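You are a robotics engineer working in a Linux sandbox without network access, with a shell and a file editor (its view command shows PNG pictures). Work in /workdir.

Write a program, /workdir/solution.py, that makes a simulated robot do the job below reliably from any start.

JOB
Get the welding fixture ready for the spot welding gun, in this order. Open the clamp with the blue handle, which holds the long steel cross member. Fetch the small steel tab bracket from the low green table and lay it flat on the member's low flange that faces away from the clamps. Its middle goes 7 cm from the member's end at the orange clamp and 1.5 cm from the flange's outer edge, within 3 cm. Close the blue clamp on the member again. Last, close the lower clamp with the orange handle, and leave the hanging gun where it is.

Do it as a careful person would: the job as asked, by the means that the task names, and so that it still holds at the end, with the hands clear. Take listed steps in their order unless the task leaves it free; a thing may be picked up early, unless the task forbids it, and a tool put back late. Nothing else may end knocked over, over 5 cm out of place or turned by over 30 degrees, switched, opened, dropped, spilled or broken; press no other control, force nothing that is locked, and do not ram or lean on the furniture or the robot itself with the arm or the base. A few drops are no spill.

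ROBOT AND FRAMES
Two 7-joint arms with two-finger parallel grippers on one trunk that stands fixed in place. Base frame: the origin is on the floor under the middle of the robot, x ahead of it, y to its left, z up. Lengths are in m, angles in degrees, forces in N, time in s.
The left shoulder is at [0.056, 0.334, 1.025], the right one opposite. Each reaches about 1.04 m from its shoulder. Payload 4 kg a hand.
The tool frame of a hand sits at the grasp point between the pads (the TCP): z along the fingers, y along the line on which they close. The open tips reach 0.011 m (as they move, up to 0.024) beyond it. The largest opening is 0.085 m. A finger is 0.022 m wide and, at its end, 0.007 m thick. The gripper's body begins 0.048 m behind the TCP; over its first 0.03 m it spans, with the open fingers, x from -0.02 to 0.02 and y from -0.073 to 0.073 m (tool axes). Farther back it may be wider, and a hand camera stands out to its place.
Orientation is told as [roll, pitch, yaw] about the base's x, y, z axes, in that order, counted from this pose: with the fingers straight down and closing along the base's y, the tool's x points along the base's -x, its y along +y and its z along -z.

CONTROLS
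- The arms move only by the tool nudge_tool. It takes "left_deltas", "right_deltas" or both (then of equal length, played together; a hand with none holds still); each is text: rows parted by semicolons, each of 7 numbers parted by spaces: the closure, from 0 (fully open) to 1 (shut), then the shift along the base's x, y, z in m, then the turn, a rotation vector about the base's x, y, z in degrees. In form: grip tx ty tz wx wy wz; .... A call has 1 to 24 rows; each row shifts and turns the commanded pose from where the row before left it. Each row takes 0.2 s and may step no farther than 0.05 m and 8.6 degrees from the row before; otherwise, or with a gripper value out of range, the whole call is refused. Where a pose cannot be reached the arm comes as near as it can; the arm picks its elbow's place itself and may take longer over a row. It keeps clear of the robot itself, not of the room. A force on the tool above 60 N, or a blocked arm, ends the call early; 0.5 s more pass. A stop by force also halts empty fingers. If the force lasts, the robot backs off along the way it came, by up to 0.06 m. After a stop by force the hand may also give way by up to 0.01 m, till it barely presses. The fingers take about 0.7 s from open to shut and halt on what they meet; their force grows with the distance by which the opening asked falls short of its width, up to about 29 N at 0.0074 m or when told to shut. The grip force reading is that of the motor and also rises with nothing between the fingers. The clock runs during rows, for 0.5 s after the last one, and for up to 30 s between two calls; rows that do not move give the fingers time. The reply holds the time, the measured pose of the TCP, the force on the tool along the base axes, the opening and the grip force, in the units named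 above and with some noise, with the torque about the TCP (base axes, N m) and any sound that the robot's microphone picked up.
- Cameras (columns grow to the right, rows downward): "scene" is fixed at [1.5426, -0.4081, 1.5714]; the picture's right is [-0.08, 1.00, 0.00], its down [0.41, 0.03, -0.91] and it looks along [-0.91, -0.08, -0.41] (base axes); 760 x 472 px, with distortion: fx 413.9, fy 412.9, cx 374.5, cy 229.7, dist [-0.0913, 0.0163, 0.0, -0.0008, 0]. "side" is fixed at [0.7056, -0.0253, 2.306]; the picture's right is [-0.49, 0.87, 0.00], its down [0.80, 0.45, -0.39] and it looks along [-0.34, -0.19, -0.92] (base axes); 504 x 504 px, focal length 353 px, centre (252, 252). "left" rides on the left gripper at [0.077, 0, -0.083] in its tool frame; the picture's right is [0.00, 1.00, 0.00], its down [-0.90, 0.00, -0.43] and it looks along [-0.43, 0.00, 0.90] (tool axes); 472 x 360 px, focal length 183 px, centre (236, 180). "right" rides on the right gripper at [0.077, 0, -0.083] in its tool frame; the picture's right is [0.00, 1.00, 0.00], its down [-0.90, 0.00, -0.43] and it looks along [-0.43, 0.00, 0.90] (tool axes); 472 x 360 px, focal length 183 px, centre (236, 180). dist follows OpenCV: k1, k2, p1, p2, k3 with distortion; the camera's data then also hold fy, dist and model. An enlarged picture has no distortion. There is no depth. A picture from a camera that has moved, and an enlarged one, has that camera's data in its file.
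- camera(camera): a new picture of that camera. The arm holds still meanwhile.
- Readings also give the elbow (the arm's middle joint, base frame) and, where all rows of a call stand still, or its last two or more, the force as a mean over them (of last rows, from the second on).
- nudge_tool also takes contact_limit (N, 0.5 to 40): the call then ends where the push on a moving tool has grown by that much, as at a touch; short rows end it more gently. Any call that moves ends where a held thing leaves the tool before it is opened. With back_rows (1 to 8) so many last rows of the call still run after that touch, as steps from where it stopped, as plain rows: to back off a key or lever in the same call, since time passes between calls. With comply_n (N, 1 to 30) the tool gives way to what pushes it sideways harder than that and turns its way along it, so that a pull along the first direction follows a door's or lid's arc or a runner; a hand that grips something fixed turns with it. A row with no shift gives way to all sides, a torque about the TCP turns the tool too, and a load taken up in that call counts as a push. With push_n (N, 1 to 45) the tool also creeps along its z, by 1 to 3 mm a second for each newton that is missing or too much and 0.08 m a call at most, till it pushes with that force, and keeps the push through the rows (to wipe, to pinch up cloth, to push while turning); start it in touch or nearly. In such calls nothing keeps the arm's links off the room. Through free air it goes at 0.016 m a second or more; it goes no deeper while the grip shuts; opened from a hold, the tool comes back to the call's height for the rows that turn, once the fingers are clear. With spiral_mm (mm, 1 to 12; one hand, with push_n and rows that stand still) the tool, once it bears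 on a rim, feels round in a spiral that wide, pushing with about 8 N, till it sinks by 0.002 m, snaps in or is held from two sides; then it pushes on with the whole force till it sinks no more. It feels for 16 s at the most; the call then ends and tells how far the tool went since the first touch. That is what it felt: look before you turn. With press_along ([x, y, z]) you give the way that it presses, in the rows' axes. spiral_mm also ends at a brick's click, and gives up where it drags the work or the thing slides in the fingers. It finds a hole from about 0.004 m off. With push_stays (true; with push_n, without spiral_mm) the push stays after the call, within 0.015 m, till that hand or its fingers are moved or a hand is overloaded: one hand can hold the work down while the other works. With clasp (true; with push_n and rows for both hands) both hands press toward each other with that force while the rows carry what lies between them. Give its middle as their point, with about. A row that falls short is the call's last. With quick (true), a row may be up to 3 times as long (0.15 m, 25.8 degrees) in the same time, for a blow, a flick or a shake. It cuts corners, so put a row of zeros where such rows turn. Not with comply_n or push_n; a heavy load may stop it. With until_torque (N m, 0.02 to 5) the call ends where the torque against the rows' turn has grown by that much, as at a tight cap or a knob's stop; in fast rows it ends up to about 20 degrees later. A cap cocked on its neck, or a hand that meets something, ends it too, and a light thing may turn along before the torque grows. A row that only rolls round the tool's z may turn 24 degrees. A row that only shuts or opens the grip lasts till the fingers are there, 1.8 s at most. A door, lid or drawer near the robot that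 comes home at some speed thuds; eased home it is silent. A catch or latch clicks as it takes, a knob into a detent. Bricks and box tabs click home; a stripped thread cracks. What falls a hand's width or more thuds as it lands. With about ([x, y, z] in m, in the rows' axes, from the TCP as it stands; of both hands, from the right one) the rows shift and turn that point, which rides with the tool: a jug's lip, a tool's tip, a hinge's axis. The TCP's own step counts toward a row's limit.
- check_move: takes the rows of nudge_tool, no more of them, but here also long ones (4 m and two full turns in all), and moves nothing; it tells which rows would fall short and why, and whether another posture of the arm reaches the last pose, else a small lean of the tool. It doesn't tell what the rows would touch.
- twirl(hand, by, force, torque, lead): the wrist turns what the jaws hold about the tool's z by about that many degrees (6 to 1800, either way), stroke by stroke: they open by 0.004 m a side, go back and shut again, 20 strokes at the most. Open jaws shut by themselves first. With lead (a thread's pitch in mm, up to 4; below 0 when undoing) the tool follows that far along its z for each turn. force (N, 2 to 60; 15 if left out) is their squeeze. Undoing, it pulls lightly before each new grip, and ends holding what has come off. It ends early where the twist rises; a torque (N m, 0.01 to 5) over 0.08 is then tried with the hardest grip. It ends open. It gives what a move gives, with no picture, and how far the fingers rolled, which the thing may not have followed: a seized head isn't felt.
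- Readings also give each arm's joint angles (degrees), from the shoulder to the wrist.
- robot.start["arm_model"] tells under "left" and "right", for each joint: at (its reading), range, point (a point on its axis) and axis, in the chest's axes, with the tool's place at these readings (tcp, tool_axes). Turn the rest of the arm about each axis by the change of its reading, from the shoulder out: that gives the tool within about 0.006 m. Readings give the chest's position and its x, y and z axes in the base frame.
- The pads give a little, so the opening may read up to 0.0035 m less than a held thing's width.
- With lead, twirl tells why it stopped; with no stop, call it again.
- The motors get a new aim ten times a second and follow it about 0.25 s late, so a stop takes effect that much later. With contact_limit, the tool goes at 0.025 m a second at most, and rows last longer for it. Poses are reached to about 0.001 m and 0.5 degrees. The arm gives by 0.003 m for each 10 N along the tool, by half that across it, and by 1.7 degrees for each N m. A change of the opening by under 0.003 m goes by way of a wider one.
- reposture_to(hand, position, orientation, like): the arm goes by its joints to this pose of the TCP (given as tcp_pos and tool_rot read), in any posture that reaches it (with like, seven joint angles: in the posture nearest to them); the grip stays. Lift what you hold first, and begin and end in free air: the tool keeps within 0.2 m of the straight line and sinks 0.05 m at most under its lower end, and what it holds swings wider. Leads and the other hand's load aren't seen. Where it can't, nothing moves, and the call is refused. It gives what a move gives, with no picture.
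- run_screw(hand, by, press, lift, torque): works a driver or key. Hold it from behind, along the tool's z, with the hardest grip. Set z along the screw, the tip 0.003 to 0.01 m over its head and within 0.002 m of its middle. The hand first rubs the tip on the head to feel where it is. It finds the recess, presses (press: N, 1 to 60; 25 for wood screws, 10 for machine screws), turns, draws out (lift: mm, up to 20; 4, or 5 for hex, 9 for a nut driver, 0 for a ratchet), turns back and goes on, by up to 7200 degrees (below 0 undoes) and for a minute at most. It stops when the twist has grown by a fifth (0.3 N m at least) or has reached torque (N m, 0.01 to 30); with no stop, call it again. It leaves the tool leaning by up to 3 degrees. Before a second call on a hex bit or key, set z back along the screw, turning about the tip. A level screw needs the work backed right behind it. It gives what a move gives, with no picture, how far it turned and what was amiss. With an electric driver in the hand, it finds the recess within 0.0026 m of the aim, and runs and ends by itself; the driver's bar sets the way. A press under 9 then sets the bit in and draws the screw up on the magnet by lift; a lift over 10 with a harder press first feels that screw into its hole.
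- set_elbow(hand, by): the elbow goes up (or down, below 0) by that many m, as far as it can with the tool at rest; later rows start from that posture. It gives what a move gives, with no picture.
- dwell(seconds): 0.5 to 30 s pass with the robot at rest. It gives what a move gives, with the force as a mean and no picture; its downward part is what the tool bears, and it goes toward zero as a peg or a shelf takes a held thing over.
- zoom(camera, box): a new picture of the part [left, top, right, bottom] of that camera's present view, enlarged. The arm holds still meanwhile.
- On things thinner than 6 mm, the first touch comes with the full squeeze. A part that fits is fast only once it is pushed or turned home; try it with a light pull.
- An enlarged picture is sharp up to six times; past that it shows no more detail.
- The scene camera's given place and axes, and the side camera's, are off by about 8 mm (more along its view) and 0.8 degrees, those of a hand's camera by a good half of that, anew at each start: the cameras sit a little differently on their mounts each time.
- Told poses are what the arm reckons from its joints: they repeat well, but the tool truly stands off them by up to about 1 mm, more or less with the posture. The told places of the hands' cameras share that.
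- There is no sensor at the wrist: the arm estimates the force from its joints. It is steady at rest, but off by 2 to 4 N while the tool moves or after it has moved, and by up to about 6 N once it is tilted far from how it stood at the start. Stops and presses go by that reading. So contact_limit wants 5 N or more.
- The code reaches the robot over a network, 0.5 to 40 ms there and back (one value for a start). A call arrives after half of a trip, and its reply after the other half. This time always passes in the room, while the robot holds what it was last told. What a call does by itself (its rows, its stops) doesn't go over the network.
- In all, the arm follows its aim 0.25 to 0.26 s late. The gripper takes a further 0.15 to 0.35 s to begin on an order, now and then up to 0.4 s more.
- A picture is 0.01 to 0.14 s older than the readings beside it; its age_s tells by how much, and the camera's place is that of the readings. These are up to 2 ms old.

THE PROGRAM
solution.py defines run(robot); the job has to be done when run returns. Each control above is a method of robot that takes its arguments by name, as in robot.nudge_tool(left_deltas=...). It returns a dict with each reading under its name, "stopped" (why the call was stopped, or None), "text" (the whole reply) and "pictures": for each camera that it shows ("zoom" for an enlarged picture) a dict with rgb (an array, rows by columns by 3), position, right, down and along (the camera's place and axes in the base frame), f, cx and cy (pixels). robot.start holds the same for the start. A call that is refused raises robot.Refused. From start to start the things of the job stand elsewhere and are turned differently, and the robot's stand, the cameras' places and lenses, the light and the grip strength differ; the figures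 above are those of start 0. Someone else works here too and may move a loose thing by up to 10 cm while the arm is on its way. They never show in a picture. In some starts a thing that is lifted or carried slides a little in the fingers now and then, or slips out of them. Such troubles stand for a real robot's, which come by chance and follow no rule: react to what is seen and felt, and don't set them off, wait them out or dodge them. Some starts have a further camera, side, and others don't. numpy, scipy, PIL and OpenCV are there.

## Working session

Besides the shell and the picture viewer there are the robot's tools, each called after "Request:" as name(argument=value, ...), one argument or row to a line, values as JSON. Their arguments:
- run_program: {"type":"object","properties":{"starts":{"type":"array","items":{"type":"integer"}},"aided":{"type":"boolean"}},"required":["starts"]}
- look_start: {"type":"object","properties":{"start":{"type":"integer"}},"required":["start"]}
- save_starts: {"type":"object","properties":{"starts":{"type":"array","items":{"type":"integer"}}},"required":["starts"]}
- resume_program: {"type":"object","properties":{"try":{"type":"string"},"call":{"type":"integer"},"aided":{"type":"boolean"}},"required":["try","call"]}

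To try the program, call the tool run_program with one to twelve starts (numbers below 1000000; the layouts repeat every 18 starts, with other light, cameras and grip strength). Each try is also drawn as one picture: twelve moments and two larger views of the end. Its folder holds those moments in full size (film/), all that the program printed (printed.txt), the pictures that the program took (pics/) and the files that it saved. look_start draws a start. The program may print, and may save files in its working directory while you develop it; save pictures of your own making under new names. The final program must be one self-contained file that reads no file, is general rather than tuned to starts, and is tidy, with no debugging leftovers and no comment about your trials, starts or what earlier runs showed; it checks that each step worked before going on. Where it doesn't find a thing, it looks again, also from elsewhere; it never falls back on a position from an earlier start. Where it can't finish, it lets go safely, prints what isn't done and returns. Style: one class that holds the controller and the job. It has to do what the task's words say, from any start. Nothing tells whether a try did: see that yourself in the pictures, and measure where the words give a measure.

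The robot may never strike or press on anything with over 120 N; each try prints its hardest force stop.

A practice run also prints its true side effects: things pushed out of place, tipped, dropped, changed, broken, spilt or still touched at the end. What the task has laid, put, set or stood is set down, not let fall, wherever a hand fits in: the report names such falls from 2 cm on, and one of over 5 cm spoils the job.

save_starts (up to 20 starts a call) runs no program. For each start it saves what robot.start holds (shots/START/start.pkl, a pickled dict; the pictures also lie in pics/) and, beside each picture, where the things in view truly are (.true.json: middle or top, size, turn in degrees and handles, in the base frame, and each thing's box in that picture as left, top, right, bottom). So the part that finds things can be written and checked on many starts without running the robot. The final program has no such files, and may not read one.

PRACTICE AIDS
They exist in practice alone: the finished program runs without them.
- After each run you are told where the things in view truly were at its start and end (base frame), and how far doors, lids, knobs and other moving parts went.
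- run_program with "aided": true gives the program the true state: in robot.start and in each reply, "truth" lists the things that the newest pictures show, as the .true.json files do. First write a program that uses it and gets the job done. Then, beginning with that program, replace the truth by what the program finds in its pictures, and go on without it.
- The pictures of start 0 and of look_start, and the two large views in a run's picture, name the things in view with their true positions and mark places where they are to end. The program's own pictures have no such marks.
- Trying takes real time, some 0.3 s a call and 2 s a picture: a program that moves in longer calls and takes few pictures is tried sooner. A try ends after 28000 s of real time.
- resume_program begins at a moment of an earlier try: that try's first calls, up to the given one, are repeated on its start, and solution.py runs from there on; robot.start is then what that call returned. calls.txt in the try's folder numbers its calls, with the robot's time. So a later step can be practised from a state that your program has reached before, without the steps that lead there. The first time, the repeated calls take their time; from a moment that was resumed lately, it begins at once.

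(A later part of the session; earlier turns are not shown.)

```bash
cd /workdir/dev; cat p3_vision.py
```

```text
    # ---- Pictures ----

    def make_view(self, camera, picture):
        """Adds the camera's pose, a grey image and the masks of the two colours to a picture."""
        pose = shift(*picture["position"])
        pose[:3, :3] = np.transpose([picture[axis] for axis in ("right", "down", "along")])
        rgb = cv2.GaussianBlur(np.asarray(picture["rgb"], np.float32), (0, 0), 0.8)
        neutral = (rgb.min(2) > 0.65 * rgb.max(2)) & (rgb.max(2) < 250)
        cast = rgb[neutral].sum(0) + 1
        hue, saturation, value = cv2.split(cv2.cvtColor(rgb * (cast.mean() / cast), cv2.COLOR_RGB2HSV))
        self.mounts.setdefault(camera, np.zeros(6))
        return dict(picture, camera=camera, pose=pose, grey=rgb.mean(2), angles=dict(self.angles),
                    orange=(abs(hue - 18) < 12) & (saturation > 0.45) & (value > 60),
                    blue=(abs(hue - 210) < 17) & (saturation > 0.28) & (saturation * value > 11))

    def camera_pose(self, view):
        return view["pose"] @ offset(self.mounts[view["camera"]])

    def project(self, view, points):
        """The pixels of points in the base frame."""
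        x, y, z = np.moveaxis(apply(inv(self.camera_pose(view)), points), -1, 0)
        x, y = x / np.maximum(z, 1e-3), y / np.maximum(z, 1e-3)
        if view.get("dist") is not None:
            k1, k2, p1, p2, k3 = view["dist"]
            square = np.minimum(x * x + y * y, 3)
            scale = 1 + square * (k1 + square * (k2 + square * k3)) + 2 * (p1 * y + p2 * x)
            x, y = x * scale + p2 * square, y * scale + p1 * square
        return np.stack([view["f"] * x + view["cx"], view.get("fy", view["f"]) * y + view["cy"]], -1)

    def shoot(self, camera, points=None, margin=15):
        """A new picture, enlarged around the given points."""
        view = self.make_view(camera, self.robot.start["pictures"][camera])
        size = np.array(view["grey"].shape[::-1])
        if points is not None:
            if camera == self.hand:
                view["pose"] = self.tool() @ EYE
            pixels = self.project(view, points)
            low, high = pixels.min(0) - margin, pixels.max(0) + margin
            extent = size * max(((high - low) / size).max(), 0.18)
            if extent[0] < 0.95 * size[0]:
                corner = np.clip((low + high - extent) / 2, 0, size - extent)
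                reply = self.robot.zoom(camera=camera, box=[int(v) for v in (*corner, *corner + extent)])
                return self.make_view(camera, reply["pictures"]["zoom"])
        return self.make_view(camera, self.robot.camera(camera=camera)["pictures"][camera])

    def pixels_per_metre(self, view, point):
        return view["f"] / max(apply(inv(self.camera_pose(view)), point)[2], 0.05)

    def in_sight(self, eye, points):
        """Tells which points no part of the fixture hides from the eye, both in the fixture's frame."""
        boxes = CELL[:9].reshape(-1, 3, 2) + [0.004, -0.004]
        along = (boxes - points[:, None, :, None]) / (eye - points + 1e-9)[:, None, :, None]
        return ~(np.maximum(along.min(3).max(2), 0) < np.minimum(along.max(3).min(2), 1)).any(1)

    def edge_pixels(self, view, poses, edges):
        """For each pose of a thing, the pixels of its edge points and the edges' directions there."""
        spins = poses[:, :3, :3].transpose(0, 2, 1)
        points = edges[:, :3] @ spins + poses[:, None, :3, 3]
        pixels = self.project(view, points)
        along = self.project(view, points + 0.001 * edges[:, 3:] @ spins) - pixels
        return pixels, along / (norm(along, axis=-1, keepdims=True) + 1e-9)

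    def edge_support(self, view, poses, edges, tolerance, contrast):
        """For each pose and edge point, how well (0 to 1) the picture shows an edge running that way."""
        dx, dy = (cv2.Sobel(view["grey"], cv2.CV_32F, k, 1 - k, scale=1 / 8) for k in (1, 0))
        maps = []
        for angle in np.arange(12) * np.pi / 12:
            across = abs(dy * np.cos(angle) - dx * np.sin(angle))
            along = abs(dx * np.cos(angle) + dy * np.sin(angle))
            strength = np.maximum(across - 1.5 * along, 0) / (across + contrast)
            maps.append(ndimage.gaussian_filter(ndimage.maximum_filter(strength, int(tolerance) | 1), tolerance / 2))
        pixels, along = self.edge_pixels(view, poses, edges)
        layer = np.round(np.arctan2(along[..., 1], along[..., 0]) * 12 / np.pi) % 12
        return ndimage.map_coordinates(np.array(maps), [layer, pixels[..., 1], pixels[..., 0]], order=0)

    def trace_edges(self, view, pose, edges, reach, bright_left):
        """Seeks each edge point within reach pixels; rows of point, normal, found pixel and weight."""
        (pixels,), (along,) = self.edge_pixels(view, pose[None], edges)
        normal = along[:, ::-1] * [1, -1]
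        steps = np.arange(-reach - 1, reach + 1.01, 0.25)
        places = (pixels[:, None, None] + steps[:, None, None] * normal[:, None, None]
                  + np.arange(-2, 3)[:, None] * along[:, None, None])
        profile = ndimage.map_coordinates(view["grey"], [places[..., 1], places[..., 0]], order=1, cval=np.nan)
        slope = np.nan_to_num(4 * ndimage.gaussian_filter1d(profile.mean(2), 2.5, order=1, mode="nearest"))
        slope = slope if bright_left else abs(slope)
        best = (slope * np.exp(-0.3 * (steps / reach) ** 2)).argmax(1)
        found = (slope[np.arange(len(edges)), best] > (6 if bright_left else 2)) & (abs(steps[best]) < reach)
        return np.c_[edges[:, :3], normal, pixels + steps[best, None] * normal, np.full(len(edges), 0.7)][found]

    def misfit(self, view, pose, marks):
        """The weighted distances, in pixels, between marks and where the pose puts them."""
        return ((self.project(view, apply(pose, marks[:, :3])) - marks[:, 5:7]) * marks[:, 3:5]).sum(1) * marks[:, 7]

    # ---- Finding the fixture ----

    def sleeve_points(self, name, angle):
        """Points round both ends of a handle's coloured sleeve."""
        ring = [(SLEEVE_RADIUS * np.cos(a), SLEEVE_RADIUS * np.sin(a), z)
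                for z in CLAMPS[name]["sleeve"] for a in np.arange(12) * np.pi / 6]
        return apply(self.handle_frame(name, angle), ring)

    def sleeve_outline(self, view, name, angle):
        return cv2.convexHull(self.project(view, self.sleeve_points(name, angle)).astype(np.float32))

    def handle_marks(self, view, name, reach):
        """Marks from the patch of colour within reach metres that matches a handle's sleeve."""
        middle = self.sleeve_points(name, view["angles"][name]).mean(0)
        moments = cv2.moments(self.sleeve_outline(view, name, view["angles"][name]))
        area = max(moments["m00"], 1.0)
        _, _, stats, centres = cv2.connectedComponentsWithStats(view[name].astype(np.uint8))
        away = centres - [moments["m10"] / area, moments["m01"] / area]
        distance = norm(away, axis=1) / self.pixels_per_metre(view, middle)
        whole = (stats[:, :2] > 0).all(1) & (stats[:, :2] + stats[:, 2:4] < view["grey"].shape[::-1]).all(1)
        fits = whole & (abs(np.log(stats[:, 4] / area + 1e-9)) < 0.35) & (distance < reach)
        if not fits.any():
            return np.zeros((0, 8))
        pixel = self.project(view, middle) + away[np.where(fits, distance, np.inf).argmin()]
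        return np.array([np.r_[apply(inv(self.fixture), middle), normal, pixel, 1.5] for normal in np.eye(2)])

    def member_edges(self, eye):
        """The member's edges that show against the room from an eye in the fixture's frame."""
        edges = MEMBER[self.in_sight(eye, MEMBER[:, :3])]
        beyond = (CROWN[:, 0] - eye[0]) * CROWN[:, 4] > 1.6 * (eye[2] - CROWN[:, 2])
        return np.vstack([edges, CROWN[beyond & self.in_sight(eye, CROWN[:, :3])]])

    def fit_fixture(self, reaches):
        """Fits the fixture's pose and the cameras' mounts to all views kept so far.

        Returns how well the newest view agrees: the share of the member's edges that it shows
        in their places, plus a quarter for each handle.
        """
        cameras = sorted({view["camera"] for view in self.views})
        spread = np.concatenate([np.repeat([0.005, 0.5] if camera in HANDS else [0.01, 0.8], 3) for camera in cameras])

        def errors(values):
            self.fixture = shift(*values[:3]) @ turn("z", values[3])
            self.mounts.update(zip(cameras, values[4:].reshape(-1, 6).copy()))
            seen = np.concatenate([self.misfit(view, self.fixture, view["marks"]) for view in self.views])
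            return np.r_[seen / (1 + (seen * 0.002 / reach) ** 2) ** 0.35, values[2] / 0.005, values[4:] / spread,
                         (values[:4] - first[:4]) / [0.2, 0.2, 0.2, 20]]

        mounts = [self.mounts[camera] for camera in cameras]
        values = first = np.concatenate([self.fixture[:3, 3], [heading(self.fixture)], *mounts])
        view = self.views[-1]
        for reach in reaches:
            handles = np.vstack([self.handle_marks(view, name, 3 * reach) for name in CLAMPS])
            edges = self.member_edges((inv(self.fixture) @ self.camera_pose(view))[:3, 3])
            scale = self.pixels_per_metre(view, apply(self.fixture, GOAL))
            traced = self.trace_edges(view, self.fixture, edges, max(reach * scale, 2.5), True)
            view["marks"] = handles if reach > 0.02 else np.vstack([handles, traced])
            result = optimize.least_squares(errors, values, x_scale=np.r_[0.01, 0.01, 0.01, 1, spread], max_nfev=15)
            values = result.x
            errors(values)
        lever = np.radians(np.cross([0, 0, 1], self.fixture[:3, :3] @ GOAL))
        effect = np.c_[np.eye(3), lever]
        self.doubt = np.sqrt(np.trace(effect @ inv(result.jac.T @ result.jac)[:4, :4] @ effect.T))
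        agreeing = (abs(self.misfit(view, self.fixture, handles)).reshape(-1, 2).max(1) < 0.008 * scale).sum()
        return (abs(self.misfit(view, self.fixture, traced)) < 1.2).sum() / max(len(edges), 1) + 0.25 * agreeing

    def guess_fixture(self, view):
        """Likely poses of the fixture, best first: each puts the orange handle on an orange patch."""
        def cover(name, heights):
            frames = poses @ CLAMPS[name]["hinge"] @ turn("y", self.angles[name])
            pixels = self.project(view, frames[:, None, :3, 3] + frames[:, None, :3, 2] * np.c_[heights])
            return ndimage.map_coordinates(soft[name], [pixels[..., 1], pixels[..., 0]], order=1).mean(1)

        eye = self.camera_pose(view)
        clamp = CLAMPS["orange"]
        middle = apply(clamp["hinge"] @ turn("y", self.angles["orange"]), (0, 0, np.mean(clamp["sleeve"])))
        lens = np.array([[view["f"], 0, view["cx"]], [0, view.get("fy", view["f"]), view["cy"]], [0, 0, 1]])
        headings = np.array([turn("z", yaw) @ shift(*-middle) for yaw in range(0, 360, 2)])
        _, _, stats, centres = cv2.connectedComponentsWithStats(view["orange"].astype(np.uint8))
        poses = []
        for area, centre in zip(stats[1:, 4], centres[1:]):
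            ray = np.r_[cv2.undistortPoints(centre[None, None], lens, view.get("dist"))[0, 0], 1]
            for depth in np.geomspace(0.15, 3.5, 260):
                point = apply(eye, ray * depth)
                if abs(point[2] - middle[2]) < 0.03 + 0.035 * depth and 4e-4 < area * (depth / view["f"]) ** 2 < 4e-3:
                    poses.append(shift(*point) @ headings)
        if not poses:
            return []
        poses = np.concatenate(poses)
        soft = {name: ndimage.gaussian_filter(view[name].astype(float), 1.5) for name in CLAMPS}
        score = 4 * self.edge_support(view, poses, np.vstack([MEMBER, CROWN])[::2], 2, 12).mean(1)
        for name, clamp in CLAMPS.items():
            low, high = clamp["sleeve"]
            score += cover(name, np.linspace(low + 0.006, high - 0.006, 4)) - cover(name, [low - 0.02, high + 0.02])
        guesses = []
        for _ in range(6):
            guesses.append(poses[score.argmax()])
            score[norm(poses[:, :3, 3] - guesses[-1][:3, 3], axis=1) < 0.06] = -np.inf
        return guesses

    def landmarks(self):
        return np.vstack([apply(self.fixture, MEMBER[::4, :3])]
                         + [self.sleeve_points(name, angle)[::3] for name, angle in self.angles.items()])

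    def add_view(self, view, reaches):
        """Refines the fixture's pose with one more view, unless that view disagrees with it."""
        before = self.fixture, self.doubt, dict(self.mounts), list(self.views)
        self.views.append(view)
        quality = self.fit_fixture(reaches)
        self.note("view", view["camera"], round(quality, 2), round(self.doubt, 4))
        if quality < 0.75:
            self.fixture, self.doubt, self.mounts, self.views = before
        return quality >= 0.75

    def spot_fixture(self, view):
        """Tries to find the fixture in one camera's view and confirms it in an enlarged picture."""
        guesses = self.guess_fixture(view)
        if not guesses:
            return False
        self.fixture = guesses[0]
        close = self.shoot(view["camera"], self.landmarks(), 25)
        fits = []
        for guess in guesses:
            self.fixture, self.views = guess, [close]
            fits.append((self.fit_fixture((0.02, 0.015) + FINE), self.fixture))
            self.views, self.mounts[view["camera"]] = [], np.zeros(6)
        self.fixture = max(fits, key=lambda fit: fit[0])[1]
        return self.add_view(close, (0.02,) + FINE)

    def scan_for_fixture(self):
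        """Looks round with the hands' cameras, turning each wrist where it stands."""
        for self.hand in HANDS:
            way = -np.sign(self.joints()[6]) * (self.chain(self.joints()[None])[1][0, 6] @ self.tool()[:3, 2])
            for _ in range(5):
                if self.spot_fixture(self.shoot(self.hand)):
                    return True
                self.follow([self.tool() @ turn("z", 45 * way)], contact_limit=10)
        return False

    def aim_camera(self, targets, eyes, points, avoid=()):
        """Brings the hand's camera to one of the eyes so that it shows the points clear of the fingers.

        It aims between the targets and prefers a pose unlike the camera poses in avoid.
        """
        view = self.make_view(self.hand, self.robot.start["pictures"][self.hand])
        paths, costs = [], []
        for eye, roll in itertools.product(apply(self.fixture, eyes), range(0, 360, 20)):
            rays = np.array(targets) - eye
            x, y, z = (rays / norm(rays, axis=1, keepdims=True)).mean(0)
            aim = turn("ZYZ", [np.degrees(np.arctan2(y, x)), np.degrees(np.arctan2(np.hypot(x, y), z)), roll])
            paths.append([shift(*eye) @ aim @ shift(*-EYE[:3, 3])])
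            view["pose"] = paths[-1][0] @ EYE
            slopes = (self.project(view, points) - [view["cx"], view["cy"]]) / view["f"]
            hidden = ((abs(slopes[:, 0]) > 1.15) | (abs(slopes[:, 1] + 0.42) > 0.46)).mean()
            novelty = min([120] + [norm(step_between(pose, view["pose"]) * np.repeat([200, 1], 3)) for pose in avoid])
            costs.append(30 * hidden - novelty / 50)
        keep = np.argsort(costs + self.random.uniform(0, 0.01, len(costs)))[:150]
        chosen = self.plan(np.array(paths)[keep], np.array(costs)[keep], least=0.02)
        return chosen is not None and self.travel(chosen[1])

    def view_fixture(self, avoid=()):
        """Moves the hand's camera over the fixture and takes a picture of member and handles."""
        targets = [self.sleeve_points(name, angle).mean(0) for name, angle in self.angles.items()]
        eyes = list(itertools.product((-0.24, -0.12, 0.0, 0.12), (0.22, 0.32, 0.42), (1.32, 1.42)))
        self.aim_camera(2 * targets + [apply(self.fixture, GOAL)], eyes, self.landmarks(), avoid)
        return self.shoot(self.hand, self.landmarks(), 15 + 1000 * self.doubt)

    def locate_fixture(self):
        """Finds the fixture from afar, chooses the arm, and measures it closely with that hand's camera."""
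        pictures = self.robot.start["pictures"]
        fixed = [camera for camera in pictures if camera not in HANDS]
        if not (any(self.spot_fixture(self.make_view(camera, pictures[camera])) for camera in fixed)
                or any(self.spot_fixture(self.shoot(camera)) for camera in fixed) or self.scan_for_fixture()):
            raise Unfinished("no camera shows the fixture")
        for camera in fixed:
            if camera != self.views[0]["camera"]:
                self.add_view(self.shoot(camera, self.landmarks(), 35), (0.04, 0.02) + FINE)
        self.hand = "left" if apply(self.fixture, GOAL)[1] > 0 else "right"
        tried, good = [], 0
        for _ in range(6):
            view = self.view_fixture(tried)
            tried.append(view["pose"])
            good += self.add_view(view, (0.03, 0.015) + FINE)
            if good >= 3 or good == 2 and self.doubt < 0.0015:
                break
        if good < 2:
            raise Unfinished("the hand's camera does not confirm where the fixture stands")

    def handle_angle(self, view, name):
        """The angle at which a handle's sleeve best covers a patch of its colour, or None."""
        _, labels, stats, _ = cv2.connectedComponentsWithStats(view[name].astype(np.uint8))
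        angles = np.arange(SHUT - 4, OPEN + 6, 0.5)
        overlaps = []
        for angle in angles:
            shape = np.clip(self.sleeve_outline(view, name, angle), -4000, 4000)
            inside = cv2.fillConvexPoly(np.zeros(labels.shape, np.uint8), np.int32(shape.round()), 1) > 0
            shared = np.bincount(labels[inside], minlength=len(stats))
            overlaps.append((shared / (stats[:, 4] + inside.sum() - shared))[1:].max(initial=0))
        self.note("angle", name, view["camera"], angles[np.argmax(overlaps)], round(max(overlaps), 2))
        return angles[np.argmax(overlaps)] if max(overlaps) > 0.65 else None

    def measure_handle(self, name, view):
        """Measures how a handle stands, in the given view or else from above the fixture."""
        tried = []
        while (angle := self.handle_angle(view, name)) is None:
            if len(tried) == 3:
                raise Unfinished(f"the {name} handle cannot be seen")
            tried.append(view["pose"])
            view = self.view_fixture(tried)
        self.angles[name] = float(np.clip(angle, SHUT, OPEN))
        return self.angles[name]

    # ---- Finding the bracket ----

    def bracket_edges(self, view, pose):
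        """The rims of the bracket's plate, hole and tab on the faces that are turned to the camera."""
        eye = (inv(pose) @ self.camera_pose(view))[:3, 3]
        x, y, z = LENGTH / 2 - SHEET * (eye[0] < LENGTH / 2), WIDTH / 2, SHEET * (eye[2] > 0)
        plate = outline([(x, y, z), (-LENGTH / 2, y, z), (-LENGTH / 2, -y, z), (x, -y, z), (x, y, z)], 0.006)
        tab = outline([(x, y, z), (x, y, HEIGHT), (x, -y, HEIGHT), (x, -y, z)], 0.006)
        return np.vstack([HOLE + [0, 0, z, 0, 0, 0], plate, tab])

    def fit_bracket(self, view, poses, spread, edges=None):
        """Refines the best of some poses within a spread along its own axes; also gives its edge support."""
        scale = self.pixels_per_metre(view, poses[0][:3, 3])
        rough = self.bracket_edges(view, poses[0]) if edges is None else edges
        first = poses[self.edge_support(view, poses, rough, max(2, 0.002 * scale), 4).mean(1).argmax()]
        edges = self.bracket_edges(view, first) if edges is None else edges

        def errors(values):
            seen = self.misfit(view, first @ offset(values * spread), marks)
            return np.r_[seen / (1 + seen ** 2) ** 0.35, values]

        values = np.zeros(6)
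        for reach in (0.003, 0.002, 0.0012):
            marks = self.trace_edges(view, first @ offset(values * spread), edges, max(2, reach * scale), False)
            values = optimize.least_squares(errors, values, max_nfev=20).x
        pose = first @ offset(values * spread)
        blue = ndimage.map_coordinates(view["blue"].astype(float), self.project(view, apply(pose, FACE)).T[::-1], order=0)
        return pose, self.edge_support(view, pose[None], edges, max(3, 0.001 * scale), 4).mean() * (1 - blue.mean())

    def table_map(self, view, image, height):
        """An image redrawn as seen from straight above, for things at one height over the table."""
        pixels = self.project(view, apply(self.fixture, TABLE_GRID + [0, 0, height])).astype(np.float32)
        return cv2.remap(image.astype(np.float32), pixels, None, cv2.INTER_LINEAR)

    def note_clutter(self, view):
        """Takes the blue parts bin on the table as an obstacle."""
        rim = self.table_map(view, view["blue"], 0.06) > 0.5
        foot = ndimage.binary_dilation(ndimage.binary_fill_holes(self.table_map(view, view["blue"], 0.01) > 0.5), iterations=8)
        places = TABLE_GRID[::6, ::6][ndimage.binary_opening(rim & foot, iterations=2)[::6, ::6]]
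        places = apply(self.fixture, places[::len(places) // 80 + 1] + [0, 0, 0.055])
        self.clutter = np.c_[places, np.full(len(places), 0.008)]

    def spot_bracket(self, view):
        """The bracket's pose on the table, sought round each bright patch; None if it is not in view."""
        top = self.table_map(view, view["grey"] * ~view["blue"], 0.005)
        bright = ndimage.gaussian_filter(np.log(top + 30), 4) - ndimage.gaussian_filter(np.log(top + 30), 16)
        peaks = np.argwhere((bright == ndimage.maximum_filter(bright, 13)) & (bright > 0.03))
        around = np.array([shift(x, y) for x, y in itertools.product(np.arange(-0.021, 0.022, 0.003), repeat=2)])
        around = (around[:, None] @ ALL_ROUND).reshape(-1, 4, 4)
        fits = [self.fit_bracket(view, self.fixture @ shift(*TABLE_GRID[tuple(peak)]) @ around, RESTING)
                for peak in sorted(peaks, key=lambda peak: -bright[tuple(peak)])[:8]]
        pose, support = max(fits, key=lambda fit: fit[1], default=(None, 0))
        self.note("bracket", pose, sorted(round(float(f[1]), 2) for f in fits))
        return pose if support > 0.45 else None

    def find_on_table(self, middle, tried):
        """Looks down on a stretch of the table, from a place unlike those tried; the bracket's pose, or None."""
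        eyes = list(itertools.product((0.18, 0.24, 0.3), (0.26, 0.32), (0.82, 0.88)))
        area = apply(self.fixture, list(itertools.product((0.17, 0.41), (middle - 0.1, middle + 0.09), [TABLE_TOP])))
        self.aim_camera(area, eyes, area, tried)
        view = self.shoot(self.hand, area, 25)
        tried.append(view["pose"])
        self.note_clutter(view)
        return self.spot_bracket(view)

    def find_on_flange(self):
        """Looks down on the flange round the bracket's place; the bracket's pose, or None."""
        eyes = list(itertools.product((0.17, 0.21, 0.25), (0.16, 0.22, 0.28), (1.28, 1.33)))
        area = apply(self.fixture @ shift(*GOAL), list(itertools.product((-0.05, 0.05), (-0.11, 0.1), [0])))
        self.aim_camera(area, eyes, area)
        poses = [self.fixture @ shift(*GOAL) @ shift(x, y)
                 for x, y in itertools.product(np.arange(-0.015, 0.016, 0.003), np.arange(-0.09, 0.07, 0.003))]
        poses = (np.array(poses)[:, None] @ ALL_ROUND).reshape(-1, 4, 4)
        pose, support = self.fit_bracket(self.shoot(self.hand, area), poses, RESTING)
        self.note("bracket", pose, "flange", round(support, 2))
        return pose if support > 0.42 else None

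    def find_bracket(self):
        """Seeks the bracket on the table and on the flange, from several places if need be."""
        tried = []
        for middle in (0.2, None, 0.2, 0.05, -0.1, None, 0.12):
            pose = self.find_on_flange() if middle is None else self.find_on_table(middle, tried)
            if pose is not None:
                return pose
        raise Unfinished("the bracket is not to be found")

    def look_near(self, expected):
        """A close look for the bracket where it is expected to lie; its pose, or None."""
        corners = list(itertools.product((-0.06, 0.06), (-0.035, 0.035), [0.01]))
        view = self.shoot(self.hand, apply(expected, corners), 10)
        steps = np.arange(-0.012, 0.013, 0.002)
        poses = [expected @ shift(x, y) @ turn("z", yaw) for x, y, yaw in itertools.product(steps, steps, range(-12, 13, 4))]
        pose, support = self.fit_bracket(view, np.array(poses), RESTING)
        self.note("bracket", pose, "near", round(support, 2))
        return pose if support > 0.45 else None

    def look_in_hand(self):
        """Measures how the bracket sits in the fingers, leaving out poses that would show it edge on."""
        held = self.tool() @ self.load
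        view = self.shoot(self.hand, apply(held, list(itertools.product((-0.05, 0.05), (-0.03, 0.03), [0]))), 10)
        edges = self.bracket_edges(view, held)
        slides = itertools.product(np.arange(-0.012, 0.013, 0.002), np.arange(-0.012, 0.005, 0.002), range(-20, 21, 5), (-4, 0))
        poses = np.array([held @ TAB @ shift(0, y, z) @ turn("XY", [roll, sag]) @ inv(TAB) for y, z, roll, sag in slides])
        eyes = (inv(poses) @ self.camera_pose(view))[:, :3, 3]
        facing = eyes[:, 2] / norm(eyes, axis=1)
        pose, support = self.fit_bracket(view, poses[facing >= min(0.33, facing.max())], GRIPPED, edges[edges[:, 0] < 0.015])
        self.note("bracket", pose, "in hand", round(support, 2), step_between(np.eye(4), inv(held) @ pose).round(3).tolist())
        if support > 0.5:
            self.load = inv(self.tool()) @ pose
```

```bash
cd /workdir/dev; cat p2_motion.py
```

```text
    # ---- The arm's model ----

    def chain(self, joints, hand=None):
        """For each row of joint angles: a point and the axis of every joint, and the tool's pose."""
        model = self.robot.start["arm_model"][hand or self.hand]
        count = len(joints)
        spin = np.tile(np.transpose(self.robot.start["chest axes"]), (count, 1, 1))
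        place = np.tile(self.robot.start["chest position"], (count, 1))
        points, axes = np.empty((2, count, 7, 3))
        for j, change in enumerate((joints - np.radians(model["at"])).T):
            point, axis = np.array(model["point"][j]), model["axis"][j] / norm(model["axis"][j])
            points[:, j], axes[:, j] = spin @ point + place, spin @ axis
            spin = spin @ Rotation.from_rotvec(np.outer(change, axis)).as_matrix()
            place = points[:, j] - spin @ point
        tool = np.tile(np.eye(4), (count, 1, 1))
        tool[:, :3, :3] = spin @ np.transpose(model["tool_axes"])
        tool[:, :3, 3] = spin @ model["tcp"] + place
        return points, axes, tool

    def limits(self):
        """The joints' ranges, with the third narrowed to one of the shoulder's two mirror postures."""
        ranges = np.array(self.robot.start["arm_model"][self.hand]["range"])
        ranges[2] = -115, 115
        return np.radians(ranges).T

    def solve(self, joints, targets, rounds):
        """Moves each posture to its target by the least joint motion; also tells which arrive."""
        for _ in range(rounds):
            points, axes, tool = self.chain(joints)
            error = step_between(tool, targets)
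            error[:, 3:] = np.radians(error[:, 3:]) * 0.3
            jacobian = np.concatenate([np.cross(axes, tool[:, None, :3, 3] - points), axes * 0.3], 2)
            square = jacobian.transpose(0, 2, 1) @ jacobian + 1e-4 * np.eye(6)
            change = (jacobian @ np.linalg.solve(square, error[..., None]))[..., 0]
            joints = joints + change / np.maximum(1, abs(change).max(1, keepdims=True) / 0.5)
        return joints, norm(error, axis=1) < 0.002

    def balls(self, joints, hand=None):
        """Centres and radii of balls that cover the arm, the hand, the fingers and their load."""
        points, axes, tool = self.chain(joints, hand)
        shoulder, elbow, wrist = points[:, 1], points[:, 3], points[:, 5]
        arm = [(shoulder - [0, 0, drop], 0.055) for drop in (0.24, 0.16, 0.08, 0.0)]
        arm += [(shoulder + (elbow - shoulder) * part, 0.052) for part in np.linspace(0.15, 0.85, 6)]
        arm += [(elbow + axes[:, 3] * side, 0.052) for side in (-0.025, 0.025)]
        arm += [(elbow + (wrist - elbow) * part, 0.056 - 0.015 * part) for part in np.linspace(0.15, 0.85, 6)]
        arm += [(wrist + axes[:, 5] * side, 0.041) for side in (-0.022, 0.022)]
        half = self.opening / 2
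        finger = [(0.03 + half / 2, -0.045, 0.022), (0.012 + half, -0.026, 0.019),
                  (0.005 + half, -0.004, 0.013), (0.003 + half, 0.013, 0.012)]
        own = np.vstack([HAND, [(0, side * y, z, r) for y, z, r in finger for side in (-1, 1)]])
        if self.load is not None and hand is None:
            plate = apply(self.load, [(x, 0, 0.004) for x in (-0.024, 0, 0.024)])
            own = np.vstack([own, np.c_[plate, np.full(3, 0.02)]])
        carried = own[:, :3] @ tool[:, :3, :3].transpose(0, 2, 1) + tool[:, None, :3, 3]
        centres = np.concatenate([np.stack([centre for centre, _ in arm], 1), carried], 1)
        return centres, np.r_[[radius for _, radius in arm], own[:, 3]]

    def round_obstacles(self, working):
        """Balls that cover the idle arm, the table's clutter and the clamps not being worked."""
        idle = "left" if self.hand == "right" else "right"
        centres, radii = self.balls(np.radians([self.state[idle + "_joint angles"]]), idle)
        found = [np.c_[centres[0], radii + 0.02][::2], self.clutter]
        for name, clamp in CLAMPS.items():
            if name != working:
                parts = [(0, 0, z) for z in np.linspace(0.03, clamp["sleeve"][1] - 0.01, 6)]
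                parts += [(-x, 0, 0.01) for x in np.linspace(0.04, clamp["arm"], 4)]
                parts += [(-clamp["arm"], 0, -z) for z in np.linspace(0.02, clamp["spindle"], 3)]
                parts = apply(self.handle_frame(name, self.angles[name]), parts)
                found.append(np.c_[parts, np.full(len(parts), 0.018 + self.doubt)])
        return np.vstack(found)

    def clearance(self, joints, obstacles, fingers=True):
        """For each posture, the arm's least distance from the cell and from the robot itself."""
        def from_boxes(centres, radii, boxes):
            square = 0.0
            for k in range(3):
                values = centres[..., k, None]
                square = square + np.maximum(np.maximum(boxes[:, 2 * k] - values, values - boxes[:, 2 * k + 1]), 0) ** 2
            return (np.sqrt(square.min(2)) - radii).min(1)

        def from_balls(centres, radii, others, sizes):
            square = ((centres ** 2).sum(-1)[..., None] + (others ** 2).sum(-1)[..., None, :]
                      - 2 * centres @ np.swapaxes(others, -1, -2))
            return ((np.sqrt(abs(square)) - sizes).min(2) - radii).min(1)

        centres, radii = self.balls(joints)
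        if not fingers:
            # At work the fingers are meant to touch, and the knuckles need no room to spare.
            knuckles = 20 + len(HAND)
            centres = centres[:, :knuckles + 4]
            radii = np.r_[radii[:knuckles], radii[knuckles:knuckles + 4] - 0.025]
        moving, sizes = centres[:, 5:], radii[5:]
        return np.min([from_boxes(apply(inv(self.fixture), moving), sizes + self.doubt, CELL),
                       from_boxes(moving, sizes + 0.015, TRUNK),
                       from_balls(moving, sizes, obstacles[:, :3], obstacles[:, 3]),
                       from_balls(centres[:, 18:], radii[18:] + 0.02, centres[:, :10], radii[:10])], 0)

    def ease(self, joints):
        """For each posture, how far it lies within those that the robot takes when asked to.

        These have the elbow raised, on its own side and not behind the trunk, and no upturned hand.
        """
        points, _, tool = self.chain(joints)
        upper, span = points[:, 3] - points[:, 1], points[:, 5] - points[:, 1]
        bend = upper - span * ((upper * span).sum(1) / (span * span).sum(1))[:, None]
        return np.min([bend[:, 2], np.maximum(upper[:, 2] - 0.23, bend[:, 2] - 0.55 * norm(bend, axis=1)),
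                       points[:, 3, 1] * np.sign(points[:, 1, 1]) - 0.12, points[:, 3, 0] + 0.14,
                       0.01 - 0.2 * tool[:, 2, 2]], 0)

    # ---- Planning ----

    def rehearse(self, paths, which, seeds, working, least):
        """Follows the tool paths numbered in which from postures near the seeds.

        Returns a row for each that gets through: the path's number, the least clearance,
        the least slack to the joints' limits and the first posture.
        """
        low, high = self.limits()
        obstacles = self.round_obstacles(working)
        joints = first = (self.solve(seeds, paths[which, 0], 25)[0] + np.pi) % (2 * np.pi) - np.pi
        gap, slack = np.full(len(which), AMPLE), np.where(self.ease(first) > 0, 0.35, 0)
        for k in range(paths.shape[1]):
            before = joints
            joints, good = self.solve(joints, paths[which, k], 3)
            slack = np.minimum(slack, np.minimum(joints - low - [0, 0, 0, 0.25, 0, 0, 0], high - joints).min(1))
            good &= (slack > 0.06) & (abs(joints - before).max(1) < 0.5)
            if good.any():
                gap[good] = np.minimum(gap[good], self.clearance(joints[good], obstacles, fingers=not working))
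            which, first, joints, gap, slack = (a[good & (gap > least)] for a in (which, first, joints, gap, slack))
            if not len(which):
                return np.zeros((0, 10))
        return np.c_[which, gap, slack, first][self.ease(joints) > -0.02]

    def plan(self, paths, costs, working=None, least=0.01):
        """Picks the tool path, and the posture to begin it in, that keeps the whole arm clearest."""
        paths, found = np.array(paths), np.zeros((0, 10))
        which = np.repeat(np.arange(len(paths)), max(8, 1500 // len(paths)))
        for _ in range(4):
            seeds = self.random.uniform(*self.limits(), (len(which), 7))
            parents = self.random.choice(np.vstack([self.joints(), found[:, 3:]]), len(seeds[::2]))
            seeds[::2] = self.random.normal(parents, 0.25 if len(found) else 0.5)
            found = np.vstack([found, self.rehearse(paths, which, seeds, working, least)])
            if (found[:, 1] == AMPLE).sum() > 20:
                break
        if not len(found):
            return None
        number, gap, slack, first = found[:, 0].astype(int), found[:, 1], found[:, 2], found[:, 3:]
        wrist_flips = first[:, 5] * self.joints()[5] < 0
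        effort = 0.25 * norm(first - self.joints(), axis=1) + 0.6 * wrist_flips + np.array(costs)[number]
        effort += sum(3 * (norm((first - posture)[:, :4], axis=1) < 0.4) for posture in self.balked)
        best = (100 * gap + 3 * slack - effort).argmax()
        self.note("plan", len(found), "gap", gap[best].round(3), "slack", slack[best].round(2), np.degrees(first[best]).round())
        return number[best], first[best]

    def keeps_clear(self, path):
        """Tells whether the arm, as it stands now, can follow a tool path without touching anything."""
        joints = list(itertools.accumulate(path, lambda last, pose: self.solve(last, pose[None], 4)[0],
                                           initial=self.joints()[None]))
        return self.clearance(np.vstack(joints), self.round_obstacles(None), fingers=False).min() > 0.002

    def route(self, goal):
        """Postures that lead to the goal in straight, clear joint moves (two growing trees), or None."""
        start = self.joints()
        low, high = self.limits()
        obstacles = self.round_obstacles(None)
        ends = np.array([start, goal])
        at_ends = self.clearance(ends, obstacles) - 0.004
        least_ease = min(self.ease(ends).min(), 0) - 0.02

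        def advance(a, b, room):
            steps = np.linspace(a, b, int(abs(b - a).max() / 0.035) + 2)
            needed = np.minimum(room, (at_ends + 0.06 * norm(steps[:, None] - ends, axis=2)).min(1))
            blocked = np.flatnonzero((self.clearance(steps, obstacles) < needed) | (self.ease(steps) < least_ease))
            return (steps[max(blocked[0] - 3, 0)], False) if len(blocked) else (b, True)

        def grow(tree, target, room):
            branch = min(tree, key=lambda nodes: norm(nodes[-1] - target))
            reached, arrived = advance(branch[-1], target, room)
            tree.append(branch + [reached])
            return arrived

        def search(room):
            trees = [[start]], [[goal]]
            for k in range(300):
                if k % 4 < 2:
                    sample = self.random.normal(ends.mean(0), 0.4 + abs(goal - start) / 2)
                else:
                    sample = self.random.normal(trees[k % 2][self.random.integers(k)][-1], 0.3)
                grow(trees[k % 2], np.clip(sample, low + 0.1, high - 0.1), room)
                if grow(trees[1 - k % 2], trees[k % 2][-1][-1], room):
                    return shorten(trees[0][-1] + trees[1][-1][-2::-1], room)
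            return None

        def shorten(nodes, room):
            for _ in range(4):
                dense = [q for a, b in zip(nodes, nodes[1:]) for q in np.linspace(a, b, 4)[:-1]] + nodes[-1:]
                nodes, at = [dense[0]], 0
                while at < len(dense) - 1:
                    at = next((k for k in range(len(dense) - 1, at + 1, -1)
                               if advance(dense[at], dense[k], room)[1]), at + 1)
                    nodes.append(dense[at])
                nodes.reverse()
            return nodes

        for room in (0.05, 0.035, 0.02):
            if advance(start, goal, room)[1]:
                return [start, goal]
            found = [nodes for nodes in (search(room) for _ in range(3)) if nodes]
            if found:
                return min(found, key=lambda nodes: norm(np.diff(nodes, axis=0), axis=1).sum())
        return None

    # ---- Moving ----

    def read(self, name):
        return np.array(self.state[f"{self.hand}_{name}"])

    def joints(self):
        return np.radians(self.read("joint angles"))

    def tool(self):
        return shift(*self.read("tcp_pos")) @ turn("xyz", self.read("tool_rot")) @ DOWN

    def is_at(self, pose):
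        return norm(self.read("tcp_pos") - pose[:3, 3]) < 0.005

    def stands_at(self, posture):
        points = self.chain(np.array([self.joints(), posture]))[0]
        return norm(points[0] - points[1], axis=1).max() < 0.03

    def hop(self, goal):
        """Moves by the joints toward a posture, as far as one call will go.

        Returns the share of the way done, or 0 where the arm did not end as asked.
        """
        start = self.joints()
        for share in np.arange(10, 0, -1) / 10:
            way = np.linspace(start, start + share * (goal - start), 12)
            poses = self.chain(way)[2]
            places = poses[:, :3, 3]
            bulge = norm(places - np.linspace(places[0], places[-1], 12), axis=1).max()
            dip = places[[0, -1], 2].min() - places[:, 2].min()
            straight_wrist = share < 1 and abs(way[-1, 5]) < 0.3
            if bulge > 0.15 or dip > 0.035 or straight_wrist:
                continue
            angles = Rotation.from_matrix((poses[-1] @ DOWN)[:3, :3]).as_euler("xyz", degrees=True)
            try:
                self.state = self.robot.reposture_to(hand=self.hand, position=places[-1].tolist(),
                                                     orientation=angles.tolist(), like=np.degrees(way[-1]).tolist())
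            except self.robot.Refused:
                self.note("HOP", self.hand, np.degrees(way[[0, -1]]).round(1).tolist())
                continue
            self.note("HOP", self.hand, np.degrees([*way[[0, -1]], self.joints()]).round(1).tolist())
            self.note(" rep", self.state["t"], share, np.degrees(self.joints() - way[-1]).round(), self.state["stopped"])
            return share if self.stands_at(way[-1]) and not self.state["stopped"] else 0
        return 0

    def travel(self, goal):
        """Takes the arm through free air into a posture; tells whether it got there."""
        def reach(node):
            return next((share for share in map(self.hop, [node] * 12) if share in (0, 1)), 0)

        for _ in range(2):
            nodes = self.route(goal)
            if nodes and all(map(reach, nodes[1:])):
                return True
            self.note("MARK travel failed", bool(nodes))
            if not nodes or self.state["stopped"]:
                break
        self.balked.append(goal)
        return False

    def follow(self, poses, start=None, pace=0.02, **options):
        """Leads the tool through poses at pace metres a row; tells whether nothing stopped it."""
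        last = self.tool() if start is None else start
        rows = []
        for pose in poses:
            step = step_between(last, pose)
            count = int(max(norm(step[:3]) / pace, norm(step[3:]) / 6)) + 1
            rows += [" ".join(f"{value:.5f}" for value in (1 - self.opening / STROKE, *step / count))] * count
            last = pose
        for k in range(0, len(rows), 24):
            self.state = self.robot.nudge_tool(**{self.hand + "_deltas": "; ".join(rows[k:k + 24])}, **options)
            self.note(" nudge", self.state["t"], apply(inv(self.fixture), self.read("tcp_pos")).round(4), "F", self.read("force"), "w", self.read("grip_width"), self.read("grasp_force"), "gap", self.clearance(self.joints()[None], self.round_obstacles(None)[:20], False).round(3), [l for l in self.state["text"].split("\n") if not l.startswith(("left", "right", "chest", "t:"))])
            if self.state["stopped"]:
                return False
        return True

    def grip(self, opening):
        """Sets the fingers and returns the opening at which they come to rest."""
        self.opening = opening
        self.follow([self.tool()] * 4)
        return float(self.read("grip_width"))

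    def handle_frame(self, name, angle):
        return self.fixture @ CLAMPS[name]["hinge"] @ turn("y", angle)
```

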